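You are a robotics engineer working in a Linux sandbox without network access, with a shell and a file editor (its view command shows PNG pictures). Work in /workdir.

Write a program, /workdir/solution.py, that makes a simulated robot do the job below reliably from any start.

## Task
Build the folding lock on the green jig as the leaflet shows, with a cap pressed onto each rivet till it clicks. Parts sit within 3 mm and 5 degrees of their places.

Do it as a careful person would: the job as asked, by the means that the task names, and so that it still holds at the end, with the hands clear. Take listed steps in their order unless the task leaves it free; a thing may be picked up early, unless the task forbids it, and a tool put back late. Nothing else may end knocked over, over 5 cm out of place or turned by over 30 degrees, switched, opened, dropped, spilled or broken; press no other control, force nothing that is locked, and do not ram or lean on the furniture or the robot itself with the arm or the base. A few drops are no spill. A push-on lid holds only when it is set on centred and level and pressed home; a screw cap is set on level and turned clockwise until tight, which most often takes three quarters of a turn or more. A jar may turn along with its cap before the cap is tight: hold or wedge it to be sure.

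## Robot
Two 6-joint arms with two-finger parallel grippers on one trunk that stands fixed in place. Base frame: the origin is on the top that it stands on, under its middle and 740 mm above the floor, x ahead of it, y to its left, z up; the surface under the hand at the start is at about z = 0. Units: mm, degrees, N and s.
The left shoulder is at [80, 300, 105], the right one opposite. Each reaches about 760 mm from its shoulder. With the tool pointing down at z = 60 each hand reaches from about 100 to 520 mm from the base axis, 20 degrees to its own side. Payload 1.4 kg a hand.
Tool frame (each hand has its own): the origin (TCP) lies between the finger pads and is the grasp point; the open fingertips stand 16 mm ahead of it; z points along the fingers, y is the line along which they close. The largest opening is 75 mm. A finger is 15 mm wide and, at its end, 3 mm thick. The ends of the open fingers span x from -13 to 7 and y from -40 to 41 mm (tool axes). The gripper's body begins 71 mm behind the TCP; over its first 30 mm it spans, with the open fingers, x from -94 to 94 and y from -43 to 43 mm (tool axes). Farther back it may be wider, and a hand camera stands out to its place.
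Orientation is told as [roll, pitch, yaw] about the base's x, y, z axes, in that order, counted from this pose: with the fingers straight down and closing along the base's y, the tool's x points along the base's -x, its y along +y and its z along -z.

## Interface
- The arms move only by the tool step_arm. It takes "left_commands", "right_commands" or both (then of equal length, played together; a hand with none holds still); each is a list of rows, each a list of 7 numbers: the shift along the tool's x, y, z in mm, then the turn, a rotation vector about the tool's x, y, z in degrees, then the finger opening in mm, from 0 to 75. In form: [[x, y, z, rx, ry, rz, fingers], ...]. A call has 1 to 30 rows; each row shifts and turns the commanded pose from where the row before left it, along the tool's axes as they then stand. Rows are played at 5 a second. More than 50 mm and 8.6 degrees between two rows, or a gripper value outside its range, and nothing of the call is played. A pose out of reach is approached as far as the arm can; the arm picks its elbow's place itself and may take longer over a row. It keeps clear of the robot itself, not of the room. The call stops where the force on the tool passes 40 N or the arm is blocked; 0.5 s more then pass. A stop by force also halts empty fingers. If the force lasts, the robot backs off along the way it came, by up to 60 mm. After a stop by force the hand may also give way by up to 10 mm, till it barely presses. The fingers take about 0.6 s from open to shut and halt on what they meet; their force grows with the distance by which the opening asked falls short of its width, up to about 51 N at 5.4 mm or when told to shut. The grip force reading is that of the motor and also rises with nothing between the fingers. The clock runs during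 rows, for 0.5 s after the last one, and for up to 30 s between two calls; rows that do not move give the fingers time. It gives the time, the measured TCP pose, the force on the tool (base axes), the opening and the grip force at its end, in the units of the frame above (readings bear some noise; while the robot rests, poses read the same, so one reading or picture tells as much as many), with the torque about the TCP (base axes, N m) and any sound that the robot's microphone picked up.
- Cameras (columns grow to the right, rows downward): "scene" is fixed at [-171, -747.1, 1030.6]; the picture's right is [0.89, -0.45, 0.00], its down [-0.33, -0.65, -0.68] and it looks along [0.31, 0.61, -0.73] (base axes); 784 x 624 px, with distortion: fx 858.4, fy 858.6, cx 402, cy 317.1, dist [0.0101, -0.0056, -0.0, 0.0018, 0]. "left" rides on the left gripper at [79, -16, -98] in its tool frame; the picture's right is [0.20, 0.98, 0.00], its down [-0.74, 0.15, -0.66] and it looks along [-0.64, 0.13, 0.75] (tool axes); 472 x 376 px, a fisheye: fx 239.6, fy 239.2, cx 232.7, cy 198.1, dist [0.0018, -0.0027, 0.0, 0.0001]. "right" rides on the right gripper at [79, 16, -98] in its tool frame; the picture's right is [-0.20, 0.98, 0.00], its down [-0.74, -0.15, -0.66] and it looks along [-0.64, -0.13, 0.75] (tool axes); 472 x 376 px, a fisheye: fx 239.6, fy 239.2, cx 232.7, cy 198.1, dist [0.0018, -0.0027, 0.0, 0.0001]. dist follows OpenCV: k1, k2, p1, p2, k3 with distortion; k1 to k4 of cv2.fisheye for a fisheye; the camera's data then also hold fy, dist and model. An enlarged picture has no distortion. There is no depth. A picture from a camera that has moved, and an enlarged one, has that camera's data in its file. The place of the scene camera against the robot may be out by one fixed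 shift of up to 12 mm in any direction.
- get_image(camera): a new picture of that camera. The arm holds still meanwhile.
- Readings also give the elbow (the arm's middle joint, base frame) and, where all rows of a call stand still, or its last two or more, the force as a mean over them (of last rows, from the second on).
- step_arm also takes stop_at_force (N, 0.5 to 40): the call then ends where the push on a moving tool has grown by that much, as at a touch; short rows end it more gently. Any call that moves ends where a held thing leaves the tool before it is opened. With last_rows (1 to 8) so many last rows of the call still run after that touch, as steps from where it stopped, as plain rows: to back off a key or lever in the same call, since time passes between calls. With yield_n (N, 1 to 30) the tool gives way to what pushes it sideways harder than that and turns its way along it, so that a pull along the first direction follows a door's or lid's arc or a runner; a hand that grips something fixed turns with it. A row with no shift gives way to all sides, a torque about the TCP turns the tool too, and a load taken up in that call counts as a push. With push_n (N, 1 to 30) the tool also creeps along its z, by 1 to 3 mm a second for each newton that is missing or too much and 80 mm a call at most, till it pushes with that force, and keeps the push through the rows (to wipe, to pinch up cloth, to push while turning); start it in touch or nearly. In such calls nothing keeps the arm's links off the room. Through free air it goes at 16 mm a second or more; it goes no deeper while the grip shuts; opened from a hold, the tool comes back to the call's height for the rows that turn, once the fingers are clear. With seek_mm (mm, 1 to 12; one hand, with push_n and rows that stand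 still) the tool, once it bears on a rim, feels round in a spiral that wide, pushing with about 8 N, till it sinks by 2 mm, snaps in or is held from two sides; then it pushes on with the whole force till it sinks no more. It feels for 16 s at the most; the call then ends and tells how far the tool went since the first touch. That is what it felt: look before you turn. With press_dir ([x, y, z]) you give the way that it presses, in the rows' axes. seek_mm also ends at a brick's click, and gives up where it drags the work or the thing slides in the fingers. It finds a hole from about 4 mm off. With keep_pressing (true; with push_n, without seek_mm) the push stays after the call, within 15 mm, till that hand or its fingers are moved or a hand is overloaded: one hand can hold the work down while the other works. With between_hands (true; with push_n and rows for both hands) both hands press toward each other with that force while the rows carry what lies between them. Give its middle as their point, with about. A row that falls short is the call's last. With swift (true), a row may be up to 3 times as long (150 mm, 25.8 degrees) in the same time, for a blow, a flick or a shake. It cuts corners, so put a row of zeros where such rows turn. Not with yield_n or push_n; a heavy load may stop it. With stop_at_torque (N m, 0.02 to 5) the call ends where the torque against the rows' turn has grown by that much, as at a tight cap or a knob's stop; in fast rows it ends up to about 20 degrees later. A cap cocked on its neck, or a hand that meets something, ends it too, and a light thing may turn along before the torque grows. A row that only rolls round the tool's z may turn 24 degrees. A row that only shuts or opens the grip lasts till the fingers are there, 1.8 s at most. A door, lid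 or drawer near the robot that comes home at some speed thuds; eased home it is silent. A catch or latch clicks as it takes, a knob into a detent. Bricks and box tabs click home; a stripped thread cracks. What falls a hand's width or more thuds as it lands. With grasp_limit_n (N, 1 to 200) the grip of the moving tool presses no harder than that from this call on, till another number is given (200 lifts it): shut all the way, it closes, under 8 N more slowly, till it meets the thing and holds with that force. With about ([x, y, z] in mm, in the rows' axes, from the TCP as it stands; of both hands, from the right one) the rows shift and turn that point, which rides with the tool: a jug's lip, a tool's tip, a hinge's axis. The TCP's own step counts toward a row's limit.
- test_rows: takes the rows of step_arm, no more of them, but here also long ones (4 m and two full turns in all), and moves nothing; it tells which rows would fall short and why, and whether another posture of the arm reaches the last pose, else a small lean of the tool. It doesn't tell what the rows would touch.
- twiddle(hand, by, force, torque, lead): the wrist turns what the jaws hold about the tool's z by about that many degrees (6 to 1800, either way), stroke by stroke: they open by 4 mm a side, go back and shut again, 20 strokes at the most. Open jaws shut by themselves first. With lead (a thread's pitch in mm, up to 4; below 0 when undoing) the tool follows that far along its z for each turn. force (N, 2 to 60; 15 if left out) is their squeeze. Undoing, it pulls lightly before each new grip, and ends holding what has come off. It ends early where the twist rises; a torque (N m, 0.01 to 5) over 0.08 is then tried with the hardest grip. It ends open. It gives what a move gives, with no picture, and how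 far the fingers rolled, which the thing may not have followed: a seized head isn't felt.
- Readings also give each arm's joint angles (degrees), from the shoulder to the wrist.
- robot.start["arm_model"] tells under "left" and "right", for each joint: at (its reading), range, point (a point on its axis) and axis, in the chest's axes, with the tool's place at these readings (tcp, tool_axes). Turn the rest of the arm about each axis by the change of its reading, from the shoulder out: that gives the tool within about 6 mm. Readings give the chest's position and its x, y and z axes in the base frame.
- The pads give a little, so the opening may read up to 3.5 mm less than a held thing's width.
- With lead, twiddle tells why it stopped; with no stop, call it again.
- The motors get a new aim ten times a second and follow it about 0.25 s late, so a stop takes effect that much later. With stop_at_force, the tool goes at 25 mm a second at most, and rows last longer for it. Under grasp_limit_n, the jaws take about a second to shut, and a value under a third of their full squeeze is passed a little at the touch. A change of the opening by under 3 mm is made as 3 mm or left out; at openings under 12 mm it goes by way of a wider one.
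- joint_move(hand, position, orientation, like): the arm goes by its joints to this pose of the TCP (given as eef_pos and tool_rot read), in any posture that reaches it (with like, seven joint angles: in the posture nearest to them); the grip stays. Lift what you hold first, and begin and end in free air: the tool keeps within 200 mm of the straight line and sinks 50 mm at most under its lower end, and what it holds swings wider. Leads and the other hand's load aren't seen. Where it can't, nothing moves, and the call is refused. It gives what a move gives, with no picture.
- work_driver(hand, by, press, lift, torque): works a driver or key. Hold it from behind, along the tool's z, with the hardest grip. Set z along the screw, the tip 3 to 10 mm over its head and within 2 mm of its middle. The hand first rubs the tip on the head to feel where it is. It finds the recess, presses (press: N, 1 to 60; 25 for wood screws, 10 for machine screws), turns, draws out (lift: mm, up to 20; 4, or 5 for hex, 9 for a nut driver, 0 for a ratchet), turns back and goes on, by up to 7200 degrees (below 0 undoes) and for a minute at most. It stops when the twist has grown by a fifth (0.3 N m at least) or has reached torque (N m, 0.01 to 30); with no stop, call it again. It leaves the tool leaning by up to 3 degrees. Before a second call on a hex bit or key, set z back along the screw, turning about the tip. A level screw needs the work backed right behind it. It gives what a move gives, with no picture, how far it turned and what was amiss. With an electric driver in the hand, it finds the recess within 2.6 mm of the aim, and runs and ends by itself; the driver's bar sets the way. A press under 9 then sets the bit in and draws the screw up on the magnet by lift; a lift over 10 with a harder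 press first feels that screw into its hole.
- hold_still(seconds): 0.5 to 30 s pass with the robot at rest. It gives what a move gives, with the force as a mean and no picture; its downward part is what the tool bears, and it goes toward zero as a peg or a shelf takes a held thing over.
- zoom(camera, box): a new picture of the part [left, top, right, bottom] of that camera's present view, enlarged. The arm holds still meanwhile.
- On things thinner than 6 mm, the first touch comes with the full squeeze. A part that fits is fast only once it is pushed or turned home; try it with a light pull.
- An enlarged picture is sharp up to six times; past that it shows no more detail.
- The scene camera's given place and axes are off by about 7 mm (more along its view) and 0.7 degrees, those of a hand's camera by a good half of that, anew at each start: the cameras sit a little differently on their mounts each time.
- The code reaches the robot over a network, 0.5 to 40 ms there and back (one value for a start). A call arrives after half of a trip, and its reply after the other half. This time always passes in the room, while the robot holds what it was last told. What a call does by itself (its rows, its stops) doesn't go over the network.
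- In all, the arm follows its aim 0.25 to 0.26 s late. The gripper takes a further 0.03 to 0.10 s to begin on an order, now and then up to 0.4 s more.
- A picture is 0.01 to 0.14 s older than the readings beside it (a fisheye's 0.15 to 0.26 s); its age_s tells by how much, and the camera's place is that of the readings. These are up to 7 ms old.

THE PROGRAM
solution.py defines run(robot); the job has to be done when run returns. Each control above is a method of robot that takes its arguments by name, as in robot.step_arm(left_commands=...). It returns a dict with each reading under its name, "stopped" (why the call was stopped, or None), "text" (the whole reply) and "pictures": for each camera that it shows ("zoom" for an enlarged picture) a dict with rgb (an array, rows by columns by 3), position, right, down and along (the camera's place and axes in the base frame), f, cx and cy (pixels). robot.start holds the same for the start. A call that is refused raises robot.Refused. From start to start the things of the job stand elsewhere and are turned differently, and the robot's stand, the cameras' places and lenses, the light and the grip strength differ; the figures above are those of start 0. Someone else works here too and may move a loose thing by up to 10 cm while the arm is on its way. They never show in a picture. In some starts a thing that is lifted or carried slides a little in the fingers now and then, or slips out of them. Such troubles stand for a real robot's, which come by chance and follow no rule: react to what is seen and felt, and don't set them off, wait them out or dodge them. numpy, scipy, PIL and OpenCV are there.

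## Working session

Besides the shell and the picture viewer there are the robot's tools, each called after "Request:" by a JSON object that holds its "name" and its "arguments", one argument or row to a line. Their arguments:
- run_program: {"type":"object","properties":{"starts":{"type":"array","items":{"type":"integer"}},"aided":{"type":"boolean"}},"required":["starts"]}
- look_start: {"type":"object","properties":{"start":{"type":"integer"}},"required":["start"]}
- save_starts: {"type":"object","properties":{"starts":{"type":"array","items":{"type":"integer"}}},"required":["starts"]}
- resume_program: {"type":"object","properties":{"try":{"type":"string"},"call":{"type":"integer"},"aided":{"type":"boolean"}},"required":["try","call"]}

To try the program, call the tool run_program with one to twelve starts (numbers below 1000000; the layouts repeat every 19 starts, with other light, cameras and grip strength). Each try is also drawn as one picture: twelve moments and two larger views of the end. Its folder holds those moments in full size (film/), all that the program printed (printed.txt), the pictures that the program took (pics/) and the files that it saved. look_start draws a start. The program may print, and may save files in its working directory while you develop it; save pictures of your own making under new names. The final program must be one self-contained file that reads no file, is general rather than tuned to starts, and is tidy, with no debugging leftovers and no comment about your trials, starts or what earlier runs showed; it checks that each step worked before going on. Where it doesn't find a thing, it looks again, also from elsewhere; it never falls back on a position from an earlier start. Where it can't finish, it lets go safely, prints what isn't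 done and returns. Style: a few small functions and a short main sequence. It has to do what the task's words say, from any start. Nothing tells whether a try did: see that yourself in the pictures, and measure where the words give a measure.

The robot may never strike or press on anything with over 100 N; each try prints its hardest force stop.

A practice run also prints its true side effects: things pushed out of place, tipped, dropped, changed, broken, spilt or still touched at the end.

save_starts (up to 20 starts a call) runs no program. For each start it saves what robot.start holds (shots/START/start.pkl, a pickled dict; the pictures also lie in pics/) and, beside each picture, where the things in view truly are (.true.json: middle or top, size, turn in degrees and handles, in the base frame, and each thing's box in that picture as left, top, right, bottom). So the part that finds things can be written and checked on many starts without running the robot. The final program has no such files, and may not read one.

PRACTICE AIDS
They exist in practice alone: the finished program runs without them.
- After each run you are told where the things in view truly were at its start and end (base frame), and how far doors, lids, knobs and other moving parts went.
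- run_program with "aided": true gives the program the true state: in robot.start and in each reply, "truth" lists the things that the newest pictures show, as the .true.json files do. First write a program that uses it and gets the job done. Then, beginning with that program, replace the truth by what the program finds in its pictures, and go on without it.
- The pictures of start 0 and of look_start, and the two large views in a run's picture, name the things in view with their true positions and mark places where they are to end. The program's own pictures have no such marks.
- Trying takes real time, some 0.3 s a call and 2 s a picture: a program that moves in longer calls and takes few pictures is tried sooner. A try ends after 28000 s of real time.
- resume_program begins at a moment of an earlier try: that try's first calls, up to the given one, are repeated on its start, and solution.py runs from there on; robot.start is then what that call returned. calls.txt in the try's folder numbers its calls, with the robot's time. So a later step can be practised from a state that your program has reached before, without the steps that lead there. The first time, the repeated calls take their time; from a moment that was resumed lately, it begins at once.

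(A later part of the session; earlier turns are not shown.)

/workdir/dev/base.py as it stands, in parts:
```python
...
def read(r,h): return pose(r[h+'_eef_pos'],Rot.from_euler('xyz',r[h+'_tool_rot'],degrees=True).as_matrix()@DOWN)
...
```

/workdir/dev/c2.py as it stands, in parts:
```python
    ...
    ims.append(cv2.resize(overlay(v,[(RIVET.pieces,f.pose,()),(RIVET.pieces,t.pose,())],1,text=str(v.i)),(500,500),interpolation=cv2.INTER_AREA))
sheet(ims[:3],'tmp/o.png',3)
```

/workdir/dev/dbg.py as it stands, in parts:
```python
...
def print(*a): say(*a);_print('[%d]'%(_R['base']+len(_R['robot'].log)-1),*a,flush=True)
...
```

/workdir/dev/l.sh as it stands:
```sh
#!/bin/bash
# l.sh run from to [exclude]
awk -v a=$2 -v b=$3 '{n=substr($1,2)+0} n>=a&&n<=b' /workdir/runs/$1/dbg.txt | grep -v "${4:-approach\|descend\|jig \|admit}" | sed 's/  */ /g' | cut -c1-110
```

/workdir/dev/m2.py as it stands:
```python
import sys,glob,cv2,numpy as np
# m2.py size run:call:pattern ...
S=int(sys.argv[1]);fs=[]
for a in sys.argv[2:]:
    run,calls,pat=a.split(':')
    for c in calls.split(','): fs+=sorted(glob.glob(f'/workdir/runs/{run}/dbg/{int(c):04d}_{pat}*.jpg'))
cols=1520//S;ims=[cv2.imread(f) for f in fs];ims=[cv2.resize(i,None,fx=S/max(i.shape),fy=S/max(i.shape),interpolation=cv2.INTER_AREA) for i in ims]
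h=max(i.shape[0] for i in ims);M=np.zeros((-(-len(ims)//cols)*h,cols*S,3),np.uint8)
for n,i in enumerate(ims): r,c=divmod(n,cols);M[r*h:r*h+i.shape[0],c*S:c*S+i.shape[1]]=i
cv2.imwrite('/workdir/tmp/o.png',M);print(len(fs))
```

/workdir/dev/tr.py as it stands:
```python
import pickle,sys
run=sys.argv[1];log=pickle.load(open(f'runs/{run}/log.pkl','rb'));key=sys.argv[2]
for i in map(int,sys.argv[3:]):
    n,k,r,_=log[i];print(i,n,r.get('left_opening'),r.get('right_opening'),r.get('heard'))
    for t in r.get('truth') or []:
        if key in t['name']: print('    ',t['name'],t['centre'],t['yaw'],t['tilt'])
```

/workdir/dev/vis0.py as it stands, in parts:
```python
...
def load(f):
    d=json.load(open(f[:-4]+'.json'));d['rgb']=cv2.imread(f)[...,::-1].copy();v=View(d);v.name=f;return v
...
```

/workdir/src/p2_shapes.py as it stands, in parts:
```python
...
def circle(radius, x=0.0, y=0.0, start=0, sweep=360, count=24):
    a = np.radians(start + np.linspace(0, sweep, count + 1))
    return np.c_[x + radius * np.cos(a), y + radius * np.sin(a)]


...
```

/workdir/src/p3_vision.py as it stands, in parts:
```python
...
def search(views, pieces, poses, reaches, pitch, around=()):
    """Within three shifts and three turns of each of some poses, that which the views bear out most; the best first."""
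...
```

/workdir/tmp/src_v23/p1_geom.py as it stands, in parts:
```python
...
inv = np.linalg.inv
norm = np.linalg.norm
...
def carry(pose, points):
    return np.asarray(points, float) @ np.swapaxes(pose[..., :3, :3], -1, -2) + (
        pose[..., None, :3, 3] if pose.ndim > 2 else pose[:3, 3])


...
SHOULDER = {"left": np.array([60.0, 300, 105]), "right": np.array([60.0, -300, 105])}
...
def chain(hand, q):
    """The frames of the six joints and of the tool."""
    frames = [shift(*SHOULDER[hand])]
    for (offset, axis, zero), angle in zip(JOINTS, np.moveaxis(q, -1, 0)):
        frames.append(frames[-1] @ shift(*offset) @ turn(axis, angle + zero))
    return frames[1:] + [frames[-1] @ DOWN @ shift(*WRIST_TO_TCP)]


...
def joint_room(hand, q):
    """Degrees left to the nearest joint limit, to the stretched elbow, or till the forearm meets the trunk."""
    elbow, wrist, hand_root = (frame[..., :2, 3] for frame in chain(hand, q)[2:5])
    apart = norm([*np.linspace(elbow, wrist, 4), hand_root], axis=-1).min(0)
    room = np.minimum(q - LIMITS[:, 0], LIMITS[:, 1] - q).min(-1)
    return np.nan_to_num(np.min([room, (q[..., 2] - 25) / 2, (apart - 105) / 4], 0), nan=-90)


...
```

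```bash
cd /workdir && cat > dev/q1.py <<'E'
exec(open('dev/lib.py').read())
import re
D=pickle.load(open('runs/022_start38/probe.pkl','rb'));ok=[];bad=[]
for hand,aims,grip,t in D:
    m=re.search(r'\(row (\d+): ([^;]*);',t)
    if 'every row' in t: ok+=[(hand,q,grip) for q in aims[-6::5]]
    elif m and 'body' in m[2]:
        n=int(m[1]);bad.append((hand,aims[n-1],grip));ok.append((hand,aims[n-2],grip))
print(len(ok),len(bad))
def loc(hand,q):
    F=chain(hand,q);T=F[-1];return carry(inv(T),[*SHOULDER[hand][:2],0]),T
def seg(P,a,b):
    t=np.clip((P-a)@(b-a)/((b-a)@(b-a)),0,1);return norm(P-a-t[:,None]*(b-a),axis=1)
for hand,q,g in bad[:400:5]:
    F=chain(hand,q);T=F[-1];S=SHOULDER[hand]
    body=carry(T,[(x,y,z) for x in np.linspace(-94,94,19) for y in(-43,0,43) for z in(-71,-101)]);cam=carry(T,[(79,16*(1 if hand=='right' else -1),-98)])
    A=(S*[1,1,0],S);U=(F[1][:3,3],F[2][:3,3]);O=(np.zeros(3),np.array([0,0,400.]))
    i=seg(body,*A).argmin()
    if seg(body,*O).min()>110 and abs(q[0])<85: print(hand[0],q.round(),int(g),'body %.0f %.0f'%(seg(body,*A).min(),seg(body,*U).min()),carry(inv(T),body[i]).round(),'z %.0f'%body[i,2],'cam %.0f %.0f'%(seg(cam,*A)[0],seg(cam,*U)[0]))
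E
python3 dev/q1.py
```

```text
1498 296
r [-29. -50. 133.  73.   9.  14.] 28 body 51 30 [ 94.  -0. -71.] z 153 cam 79 48
r [-45. -34. 143.  75. -40. -94.] 75 body 74 54 [ 31. -43. -71.] z 107 cam 145 126
r [-65.   6. 131.  73.  -5.   2.] 28 body 75 34 [ 94.  -0. -71.] z 153 cam 103 55
r [-46. -54. 144.  66.  21.  46.] 28 body 30 17 [ 73.  43. -71.] z 109 cam 62 55
r [ 14. -12. 128.  84.  -5.  20.] 8 body 96 22 [ 73.  43. -71.] z 194 cam 129 61
r [ 35. -49. 137.  59.   7.  16.] 8 body 43 29 [ 94.  43. -71.] z 125 cam 67 54
r [-80. -25. 137.  77.  -6. -64.] 8 body 83 66 [ 21. -43. -71.] z 147 cam 156 143
r [ 25. -36. 151.  61.  29. -92.] 28 body 79 59 [ -84.  -43. -101.] z 117 cam 216 204
r [ -24.  -30.  135.   85.    2. -107.] 28 body 89 68 [-84. -43. -71.] z 168 cam 217 202
r [ 54. -39. 138.  76.  -5. -36.] 8 body 50 28 [ 63. -43. -71.] z 150 cam 108 93
r [  2. -25. 142.  71.  16. -54.] 75 body 86 70 [ -0. -43. -71.] z 135 cam 170 154
r [ 58. -25. 145.  67.  -8. -35.] 75 body 25 13 [ 73. -43. -71.] z 118 cam 89 80
r [ -81.  -36.  140.   76.   11. -100.] 28 body 82 66 [-94. -43. -71.] z 143 cam 224 211
r [ -2. -35. 146.  61.  -8.  39.] 8 body 56 43 [ 63.  43. -71.] z 111 cam 88 80
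r [ 31. -24. 135.  85. -18.  41.] 28 body 93 67 [  0.  43. -71.] z 172 cam 156 107
r [ -2. -12. 135.  61.  -8.   7.] 75 body 54 35 [ 94.  43. -71.] z 120 cam 83 59
r [-41. -39. 143.  80.  38. -61.] 75 body 78 60 [-73. -43. -71.] z 133 cam 208 181
r [ 11. -39. 141.  74. -15.  88.] 75 body 83 66 [-73.  43. -71.] z 141 cam 194 182
r [ -7. -28. 148.  79. -42.  48.] 28 body 72 55 [-52.  43. -71.] z 118 cam 167 125
r [ 26. -40. 150.  32.  -5.   6.] 75 body 80 64 [  94.   -0. -101.] z 86 cam 91 73
r [ 16.  10. 137.  72.   7. -19.] 75 body 59 17 [ 84. -43. -71.] z 147 cam 114 80
l [-36. -27. 139.  79.  -2. -97.] 75 body 85 67 [-52. -43. -71.] z 147 cam 181 168
l [ 11. -25. 134.  66. -10. -10.] 28 body 52 32 [ 94.   0. -71.] z 139 cam 81 53
l [-18. -32. 141.  50. -16. -25.] 8 body 50 32 [  94.  -43. -101.] z 123 cam 78 59
l [-19. -35. 137.  82. -16.  44.] 8 body 84 64 [  0.  43. -71.] z 169 cam 166 138
l [ -8.  -8. 135.  66.  12. -16.] 75 body 49 25 [ 94. -43. -71.] z 134 cam 90 60
l [  80.  -14.  133.   78.  -22. -104.] 8 body 119 100 [-21. -43. -71.] z 139 cam 183 166
l [-58. -36. 139.  75.  22.  79.] 28 body 78 61 [ 31.  43. -71.] z 133 cam 151 136
l [-55. -32. 132.  74.  -7.  -6.] 8 body 58 24 [ 94.   0. -71.] z 161 cam 90 50
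l [-25. -20. 136.  67.  -9. -26.] 8 body 41 18 [ 94. -43. -71.] z 135 cam 80 57
l [-16. -37. 132.  82.  -6. -45.] 75 body 81 52 [ 52. -43. -71.] z 177 cam 119 90
l [ -6.  -7. 131.  79.   0.  -3.] 8 body 81 22 [ 94.   0. -71.] z 179 cam 110 48
l [-75. -27. 145.  58.  -3. -60.] 8 body 91 74 [ 42. -43. -71.] z 101 cam 127 115
l [-70. -41. 142.  76.  15.  41.] 75 body 32 12 [ 63.  43. -71.] z 135 cam 88 80
l [ 14. -19. 134.  81.  -2. -25.] 28 body 75 16 [ 63. -43. -71.] z 176 cam 107 53
l [-59. -10. 139.  75.  15. -18.] 28 body 55 20 [ 63. -43. -71.] z 149 cam 94 49
l [ -1. -32. 128.  85.   6. -23.] 28 body 94 30 [ 63. -43. -71.] z 198 cam 130 67
l [-47. -26. 139.  52.  -8. -18.] 8 body 55 37 [  94.  -43. -101.] z 128 cam 77 59
l [-27.  -7. 136.  80.  18. -16.] 75 body 73 23 [ 52. -43. -71.] z 162 cam 114 52
l [ 60. -33. 140.  82. -22.  58.] 28 body 80 64 [-42.  43. -71.] z 149 cam 187 164
```

```bash
cd /workdir && cat > dev/q2.py <<'E'
src=open('dev/q1.py').read();exec(src[:src.index('for hand,q,g in bad[')])
def feats(S):
    out=[]
    for hand,q,g in S:
        F=chain(hand,q);T=F[-1];U=(F[1][:3,3],F[2][:3,3]);B=(SHOULDER[hand]*[1,1,0],SHOULDER[hand]);O=(np.zeros(3),np.array([0,0,400.]))
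        cam=carry(T,[(79,16*(1 if hand=='right' else -1),-98)]);ax=carry(T,[(0,0,z) for z in(-70,-100,-130,-160)]);tip=carry(T,[(0,0,0)])
        out.append([seg(cam,*U).min(),seg(cam,*B).min(),seg(ax,*U).min(),seg(ax,*B).min(),seg(np.vstack([ax,cam,tip]),*O).min(),joint_room(hand,q),*q])
    return np.array(out)
B,K=feats(bad),feats(ok);B=B[(B[:,5]>3.5)&(B[:,4]>130)];K=K[(K[:,5]>3.5)&(K[:,4]>130)]
import matplotlib;matplotlib.use('Agg');import matplotlib.pyplot as P
f,a=P.subplots(1,2,figsize=(14,6))
for ax,(i,j) in zip(a,((0,2),(1,3))): ax.plot(K[:,i],K[:,j],'g.',B[:,i],B[:,j],'r.',ms=4);ax.set_xlim(30,230);ax.set_ylim(70,200);ax.grid()
P.tight_layout();P.savefig('tmp/o.png',dpi=90)
print(B[(B[:,0]>66)&(B[:,2]>114)].round())
E
python3 dev/q2.py 2>&1 | tail -25
```

```text
1498 296
Traceback (most recent call last):
  File "/workdir/dev/q2.py", line 10, in <module>
    import matplotlib;matplotlib.use('Agg');import matplotlib.pyplot as P
    ^^^^^^^^^^^^^^^^^
ModuleNotFoundError: No module named 'matplotlib'
```

View /workdir/tmp/o.png

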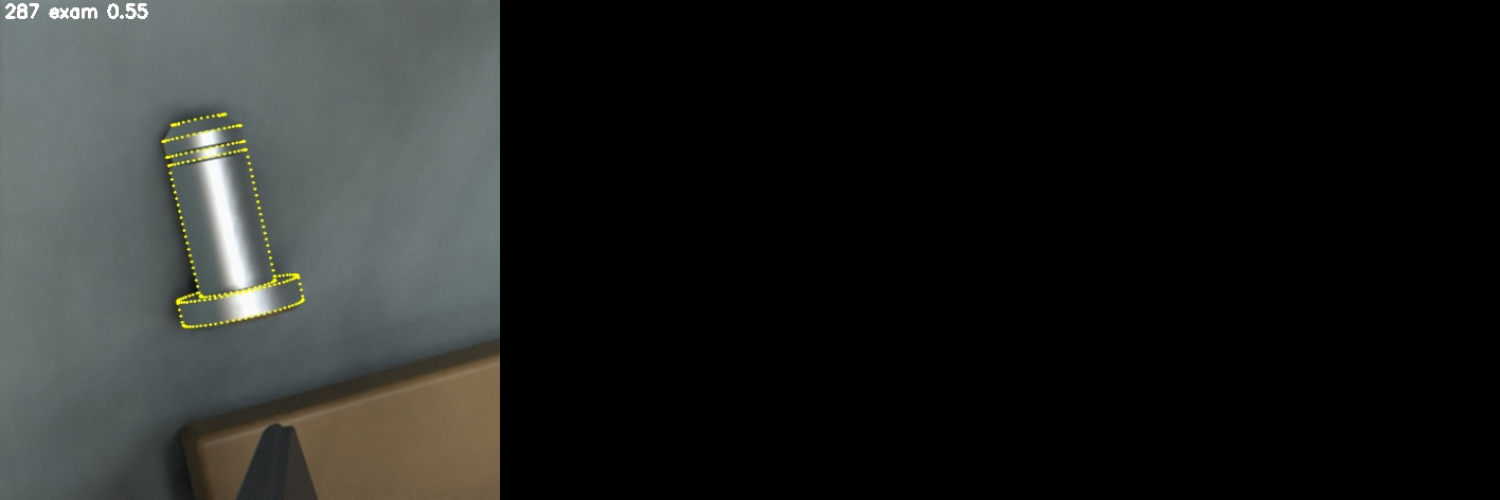

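```bash
cd /workdir && python3 - <<'E'
s=open('dev/q2.py').read();i=s.index('import matplotlib');j=s.index('print(B[')
open('dev/q2.py','w').write(s[:i]+'''im=np.full((450,1300,3),255,np.uint8)
for o,(i,j) in zip((0,650),((0,2),(1,3))):
    for x in range(40,240,20): cv2.line(im,(o+(x-30)*3,0),(o+(x-30)*3,450),(220,220,220));cv2.putText(im,str(x),(o+(x-30)*3,445),0,.4,(0,0,0))
    for y in range(60,200,20): cv2.line(im,(o,450-(y-50)*3),(o+640,450-(y-50)*3),(220,220,220));cv2.putText(im,str(y),(o,450-(y-50)*3),0,.4,(0,0,0))
    for S,c in((K,(0,160,0)),(B,(0,0,255))):
        for r in S:
            if r[i]<240: cv2.circle(im,(int(o+(r[i]-30)*3),int(450-(r[j]-50)*3)),2,c,-1)
cv2.imwrite('tmp/o.png',im)
'''+s[j:])
E
python3 dev/q2.py 2>&1 | tail -25
```

```text
 [ 177.  189.  117.  134.  219.   21.   -8.  -33.  145.   67.  -11.   77.]
 [ 205.  220.  141.  159.  142.   18.  -33.  -15.  157.   41.  -43.   89.]
 [ 166.  183.  138.  158.  444.   10.   80.  -14.  133.   78.  -22. -104.]
 [ 165.  184.  121.  132.  284.    5.  -68.  -48.  138.   83.   17.  -74.]
 [ 136.  152.  138.  157.  430.   17.   86.  -15.  138.   64.  -18.  -76.]
 [  67.   86.  141.  159.  309.   32.   -3.  -24.  143.   43.   -5.   -0.]
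 [ 147.  163.  133.  152.  440.   30.   72.  -16.  141.   58.   15.   64.]
 [ 133.  164.  120.  139.  413.   11.   82.   -5.  132.   77.  -10.   39.]
 [  85.  144.  144.  168.  434.   11.   47.   22.  125.   77.   18.  -17.]
 [ 198.  209.  139.  153.  324.   19.  -35.  -45.  145.   69.   24.  -97.]
 [ 115.  127.  120.  139.  215.   20.  -75.  -27.  145.   58.   -3.  -60.]
 [ 101.  142.  128.  147.  212.   17.  -33.   15.  132.   71.  -20.   17.]
 [ 198.  209.  126.  136.  244.    7.   16.  -52.  140.   81.  -23.   80.]
 [ 206.  222.  150.  169.  465.   11.   92.  -24.  152.   43.   -9.   91.]
 [  68.  126.  130.  153.  199.   11.  -65.    9.  126.   77.    7.  -13.]
 [ 204.  213.  132.  144.  388.    7.   92.  -51.  144.   72.  -26.   85.]
 [ 171.  181.  127.  144.  274.   19.  -56.  -28.  156.   49.   29.  -86.]
 [ 184.  199.  119.  138.  414.   18.   59.  -38.  151.   62.   -1.  100.]
 [ 172.  184.  124.  139.  382.   16.   -2.  -35.  144.   72.   18.  -82.]
 [ 179.  189.  128.  143.  355.   23.  -17.  -47.  151.   61.   18.  -95.]
 [ 211.  224.  146.  162.  433.   12.   32.  -35.  138.   76.   16. -105.]
 [ 208.  220.  137.  152.  354.   24.   32.  -40.  151.   62.  -31.   94.]
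 [  80.  119.  124.  143.  400.   18.   85.    4.  132.   70.  -14.    9.]
 [  76.  116.  139.  160.  181.   12.  -72.    5.  128.   70.   -0.  -20.]
 [ 184.  198.  135.  149.  340.   16.  -25.  -40.  144.   72.   26.  -84.]]
```

View /workdir/tmp/o.png

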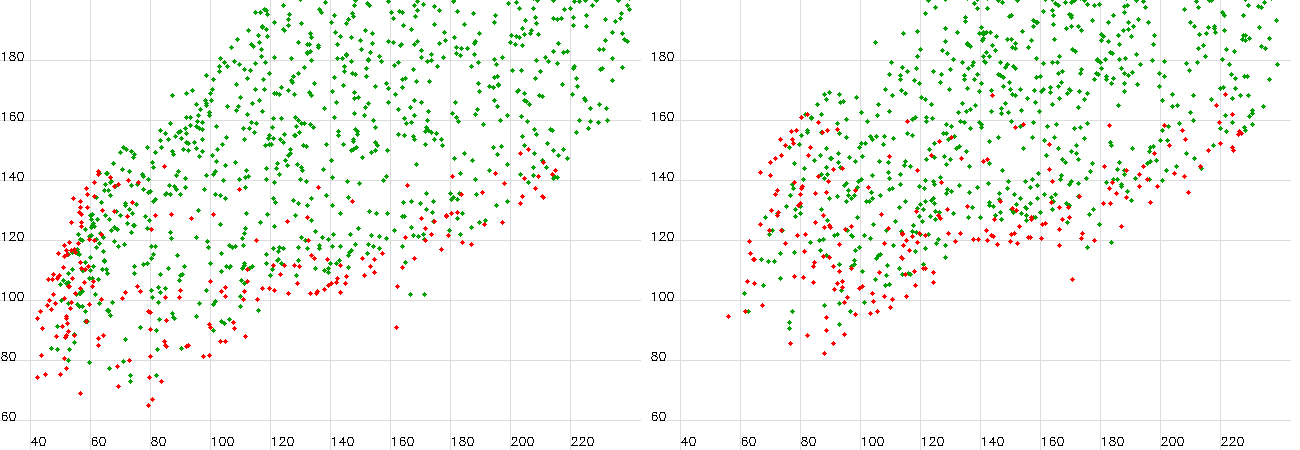

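```bash
cd /workdir && dev/l.sh 023_start66 500 545 "approach\|jig \|admit\|seat" | head -14; python3 dev/tr.py 023_start66 steel 436 | grep "435\|44[0-9]"; ls runs/023_start66/dbg | grep exam | awk -F_ '$1>430 && $1<560' | tr '\n' ' '; python3 dev/m2.py 380 023_start66:436,$(ls runs/023_start66/dbg | grep exam | awk -F_ '$1>436{print $1+0}' | head -2 | paste -sd,):exam
```

```text
[524] scan missing [0, 0, 0, 0] real 1298
[524] pick right rivet [162.7 -7.72 12.93] tilt 1 ypr [ 95. -13. -0.]
[527] examine 0.50 [-0.68 0.08 -0.61 0.16 -0.13 0.75]
[531] descend x2 [-0.55 -0.77 0.17]
[534] hold 0.47 w8.7 [-0.62 0.17 0.58 0.04 0.42 -0.02]
[534] BUILD right rivet 5 ypr [ 46. -12. 0.] t=1020 real 1319
[537] hold 0.39 w8.7 [-0.04 -0.07 0.17 -0.03 0.01 0.01]
[543] hold 0.38 w8.7 [ 0.03 0. 0.06 0. 0.21 -0.01]
[545] push 3: gap -0.5 [-0.53 0.19] [1.9, 1.2, 3.2] w8.7
     steel rivet [435.0, -142.0, 7.0] 7.0 99
0436_exam.jpg 0527_exam.jpg 0552_exam.jpg 3
```

View /workdir/tmp/o.png

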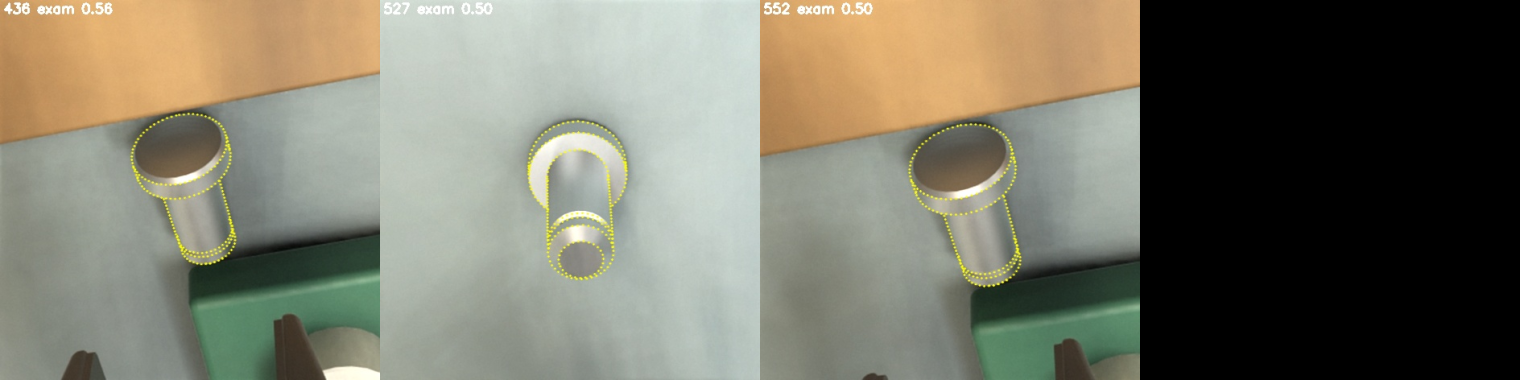

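```bash
cd /workdir && dev/l.sh 023_start71 515 880 "approach\|descend\|jig \|seat rivet . OK\|admit [cr]\|admit lock" | head -64 | cut -c1-90; python3 dev/m2.py 300 023_start71:$(ls runs/023_start71/dbg | grep "exam\|hold" | awk -F_ '$1>600&&$1<880{print $1+0}' | head -15| paste -sd,):""
```

```text
[519] seat link 3 OK 0.79 488 [ 0.37 0.45 1.1 -0.65 -0.26 -0.27]
[519] pick left link [409.97 331.93 20.99] tilt 3 ypr [-90. 18. 3.]
[521] examine 0.84 [-1.84 0.25 -0.67 0.63 -1.12 0.1 ]
[528] hold 0.79 w23.3 [ 0.27 0.36 1.42 -0.12 -0.79 0.3 ]
[528] BUILD left link 5 ypr [-162. 18. -0.] t=853 real 1137
[530] Trouble: stopped in row 7 (left hand): the held thing left the tool; the commanded p
[531] Trouble: the link is not between the fingers
[588] seat link 3 OK 0.90 526 [ 0.33 0.3 0.69 -1.73 0.28 -0.22]
[598] seat link 1 OK 0.79 519 [-0.28 0.24 0.48 1.01 -1.23 -0.25]
[598] inspect 8 faulty []
[598] admit link [217.3 333.82 18.9 ] tilt 0 0.65
[598] admit link [457.41 330.41 18.74] tilt 1 0.63
[598] admit link [265.53 333.23 19.11] tilt 0 0.59
[598] admit link [435.07 226.53 11.77] tilt 4 0.55
[612] scan missing [0, 0, 0, 0] real 1298
[612] pick left link [217.3 333.82 18.9 ] tilt 0 ypr [-90. 30. 0.]
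[614] examine 0.76 [-1.03 0.22 1.06 -0.2 -1.64 -0.47]
[619] hold 0.78 w23.7 [-0.2 0.37 0.64 -0.12 -0.84 -0.09]
[619] BUILD left link 5 ypr [-162. 30. -0.] t=1021 real 1313
[622] hold 0.74 w23.7 [-0.34 -0.04 -0.46 0.1 0.9 -0.15]
[628] hold 0.72 w23.3 [ 0.01 -0.01 -0.13 0.01 0.13 0.01]
[633] hold 0.71 w23.3 [-0.09 0. -0.05 -0.01 0.12 -0.01]
[635] push 3: gap 17.6 [3.34 0.36] [-0.1, -3.9, 7.3] w23.3
[642] hold 0.70 w23.3 [-0.44 0.06 0.14 -0.04 -1.7 0.26]
[644] push 3: gap 0.5 [-1.71 0.24] [-0.3, 0.1, 3.5] w23.3
[649] seat link 5 OK 0.69 522 [ 0.24 -0.11 0.46 0.12 -0.89 -0.15]
[649] pick left link [265.53 333.23 19.11] tilt 0 ypr [-91. -6. 0.]
[651] examine 0.78 [-0.73 0.24 1.1 -1.21 -0.94 -0.1 ]
[660] hold 0.62 w23.3 [-0.36 0.35 1.2 -0.22 -0.33 -0.41]
[660] BUILD left link 2 ypr [-20. -7. -0.] t=1066 real 1383
[663] hold 0.58 w23.3 [ 0.02 0.06 0.91 0.04 -0.61 -0.11]
[668] hold 0.59 w23.3 [ 0.03 -0.09 -0.11 0.01 0.08 0.04]
[670] push 3: gap -0.2 [-0.17 -0.75] [-2.0, 0.7, 1.7] w23.3
[675] seat link 2 OK 0.64 502 [ 0.45 0.13 0.2 -0.98 0.11 -0.13]
[675] pick left link [435.07 226.53 11.77] tilt 4 ypr [-88. -8. -0.]
[677] examine 0.53 [-3.98 -0.34 1.09 -2.51 3.69 -0.21]
[687] hold 0.35 w23.7 [-0.03 0.21 -0.44 -0.1 0.59 0.43]
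[687] BUILD left link 4 ypr [-19. -9. -0.] t=1097 real 1427
[690] hold 0.40 w23.7 [ 0.15 -0.12 -0.15 0. -0.05 0.17]
[696] hold 0.41 w23.3 [ 0.12 -0.19 -0.17 0.07 -0.3 0.42]
[702] hold 0.48 w23.3 [ 1.49 0.26 -0.09 0.09 -1.36 0.3 ]
[704] push 3: gap 11.1 [-1.77 -6.18] [1.2, -3.4, 6.5] w6.3
[711] Trouble: the link is not between the fingers
[766] seat rivet 5 BAD 0.08 83 [-0.24 -0.68 -0.03 0.1 0.06 0. ]
[770] seat link 3 OK 0.69 411 [ 0.43 0.81 -0.53 0.4 -0.53 0.19]
[772] seat link 5 OK 0.70 531 [ 0.14 -0.42 0.49 1.94 0.2 0.27]
[782] seat link 1 OK 0.80 414 [ 0.06 -0.32 -0.54 -1.59 0.87 -0.14]
[784] seat link 2 OK 0.67 543 [ 0.32 0.5 -0.17 -1.69 0.38 0.25]
[788] seat rivet 5 BAD 0.13 145 [-0.09 -0.26 0.01 -0.2 -0.03 0. ]
[788] inspect 8 faulty ['rivet 5']
[788] admit link [457.26 331.45 19.61] tilt 1 0.70
[788] admit link [312.54 -97.3 21.54] tilt 1 0.55
[788] admit link [314.29 -59.25 23.31] tilt 1 0.44
[855] scan missing [1, 0, 0, 0] real 1818
[855] pick right link [312.54 -97.3 21.54] tilt 1 ypr [18. -6. 1.]
[858] examine 0.63 [ 0.92 0.52 -4.91 -1.87 0.62 0.12]
[867] hold 0.66 w23.3 [ 0.21 0.16 -3.48 0.19 -0.17 0.24]
[867] down right [150. 40. 0.] tilt 0 ypr [90. -7. 0.]
[869] hold 0.83 w23.3 [-0.01 0. -0.12 0.05 0.2 -0.05]
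[875] pick right link [314.29 -59.25 23.31] tilt 1 ypr [-18. -0. 1.]
[877] examine 0.37 [ 8.42 9.25 -5.35 4.43 0.23 7.67]
[877] Trouble: a link is no longer where it was
33
```

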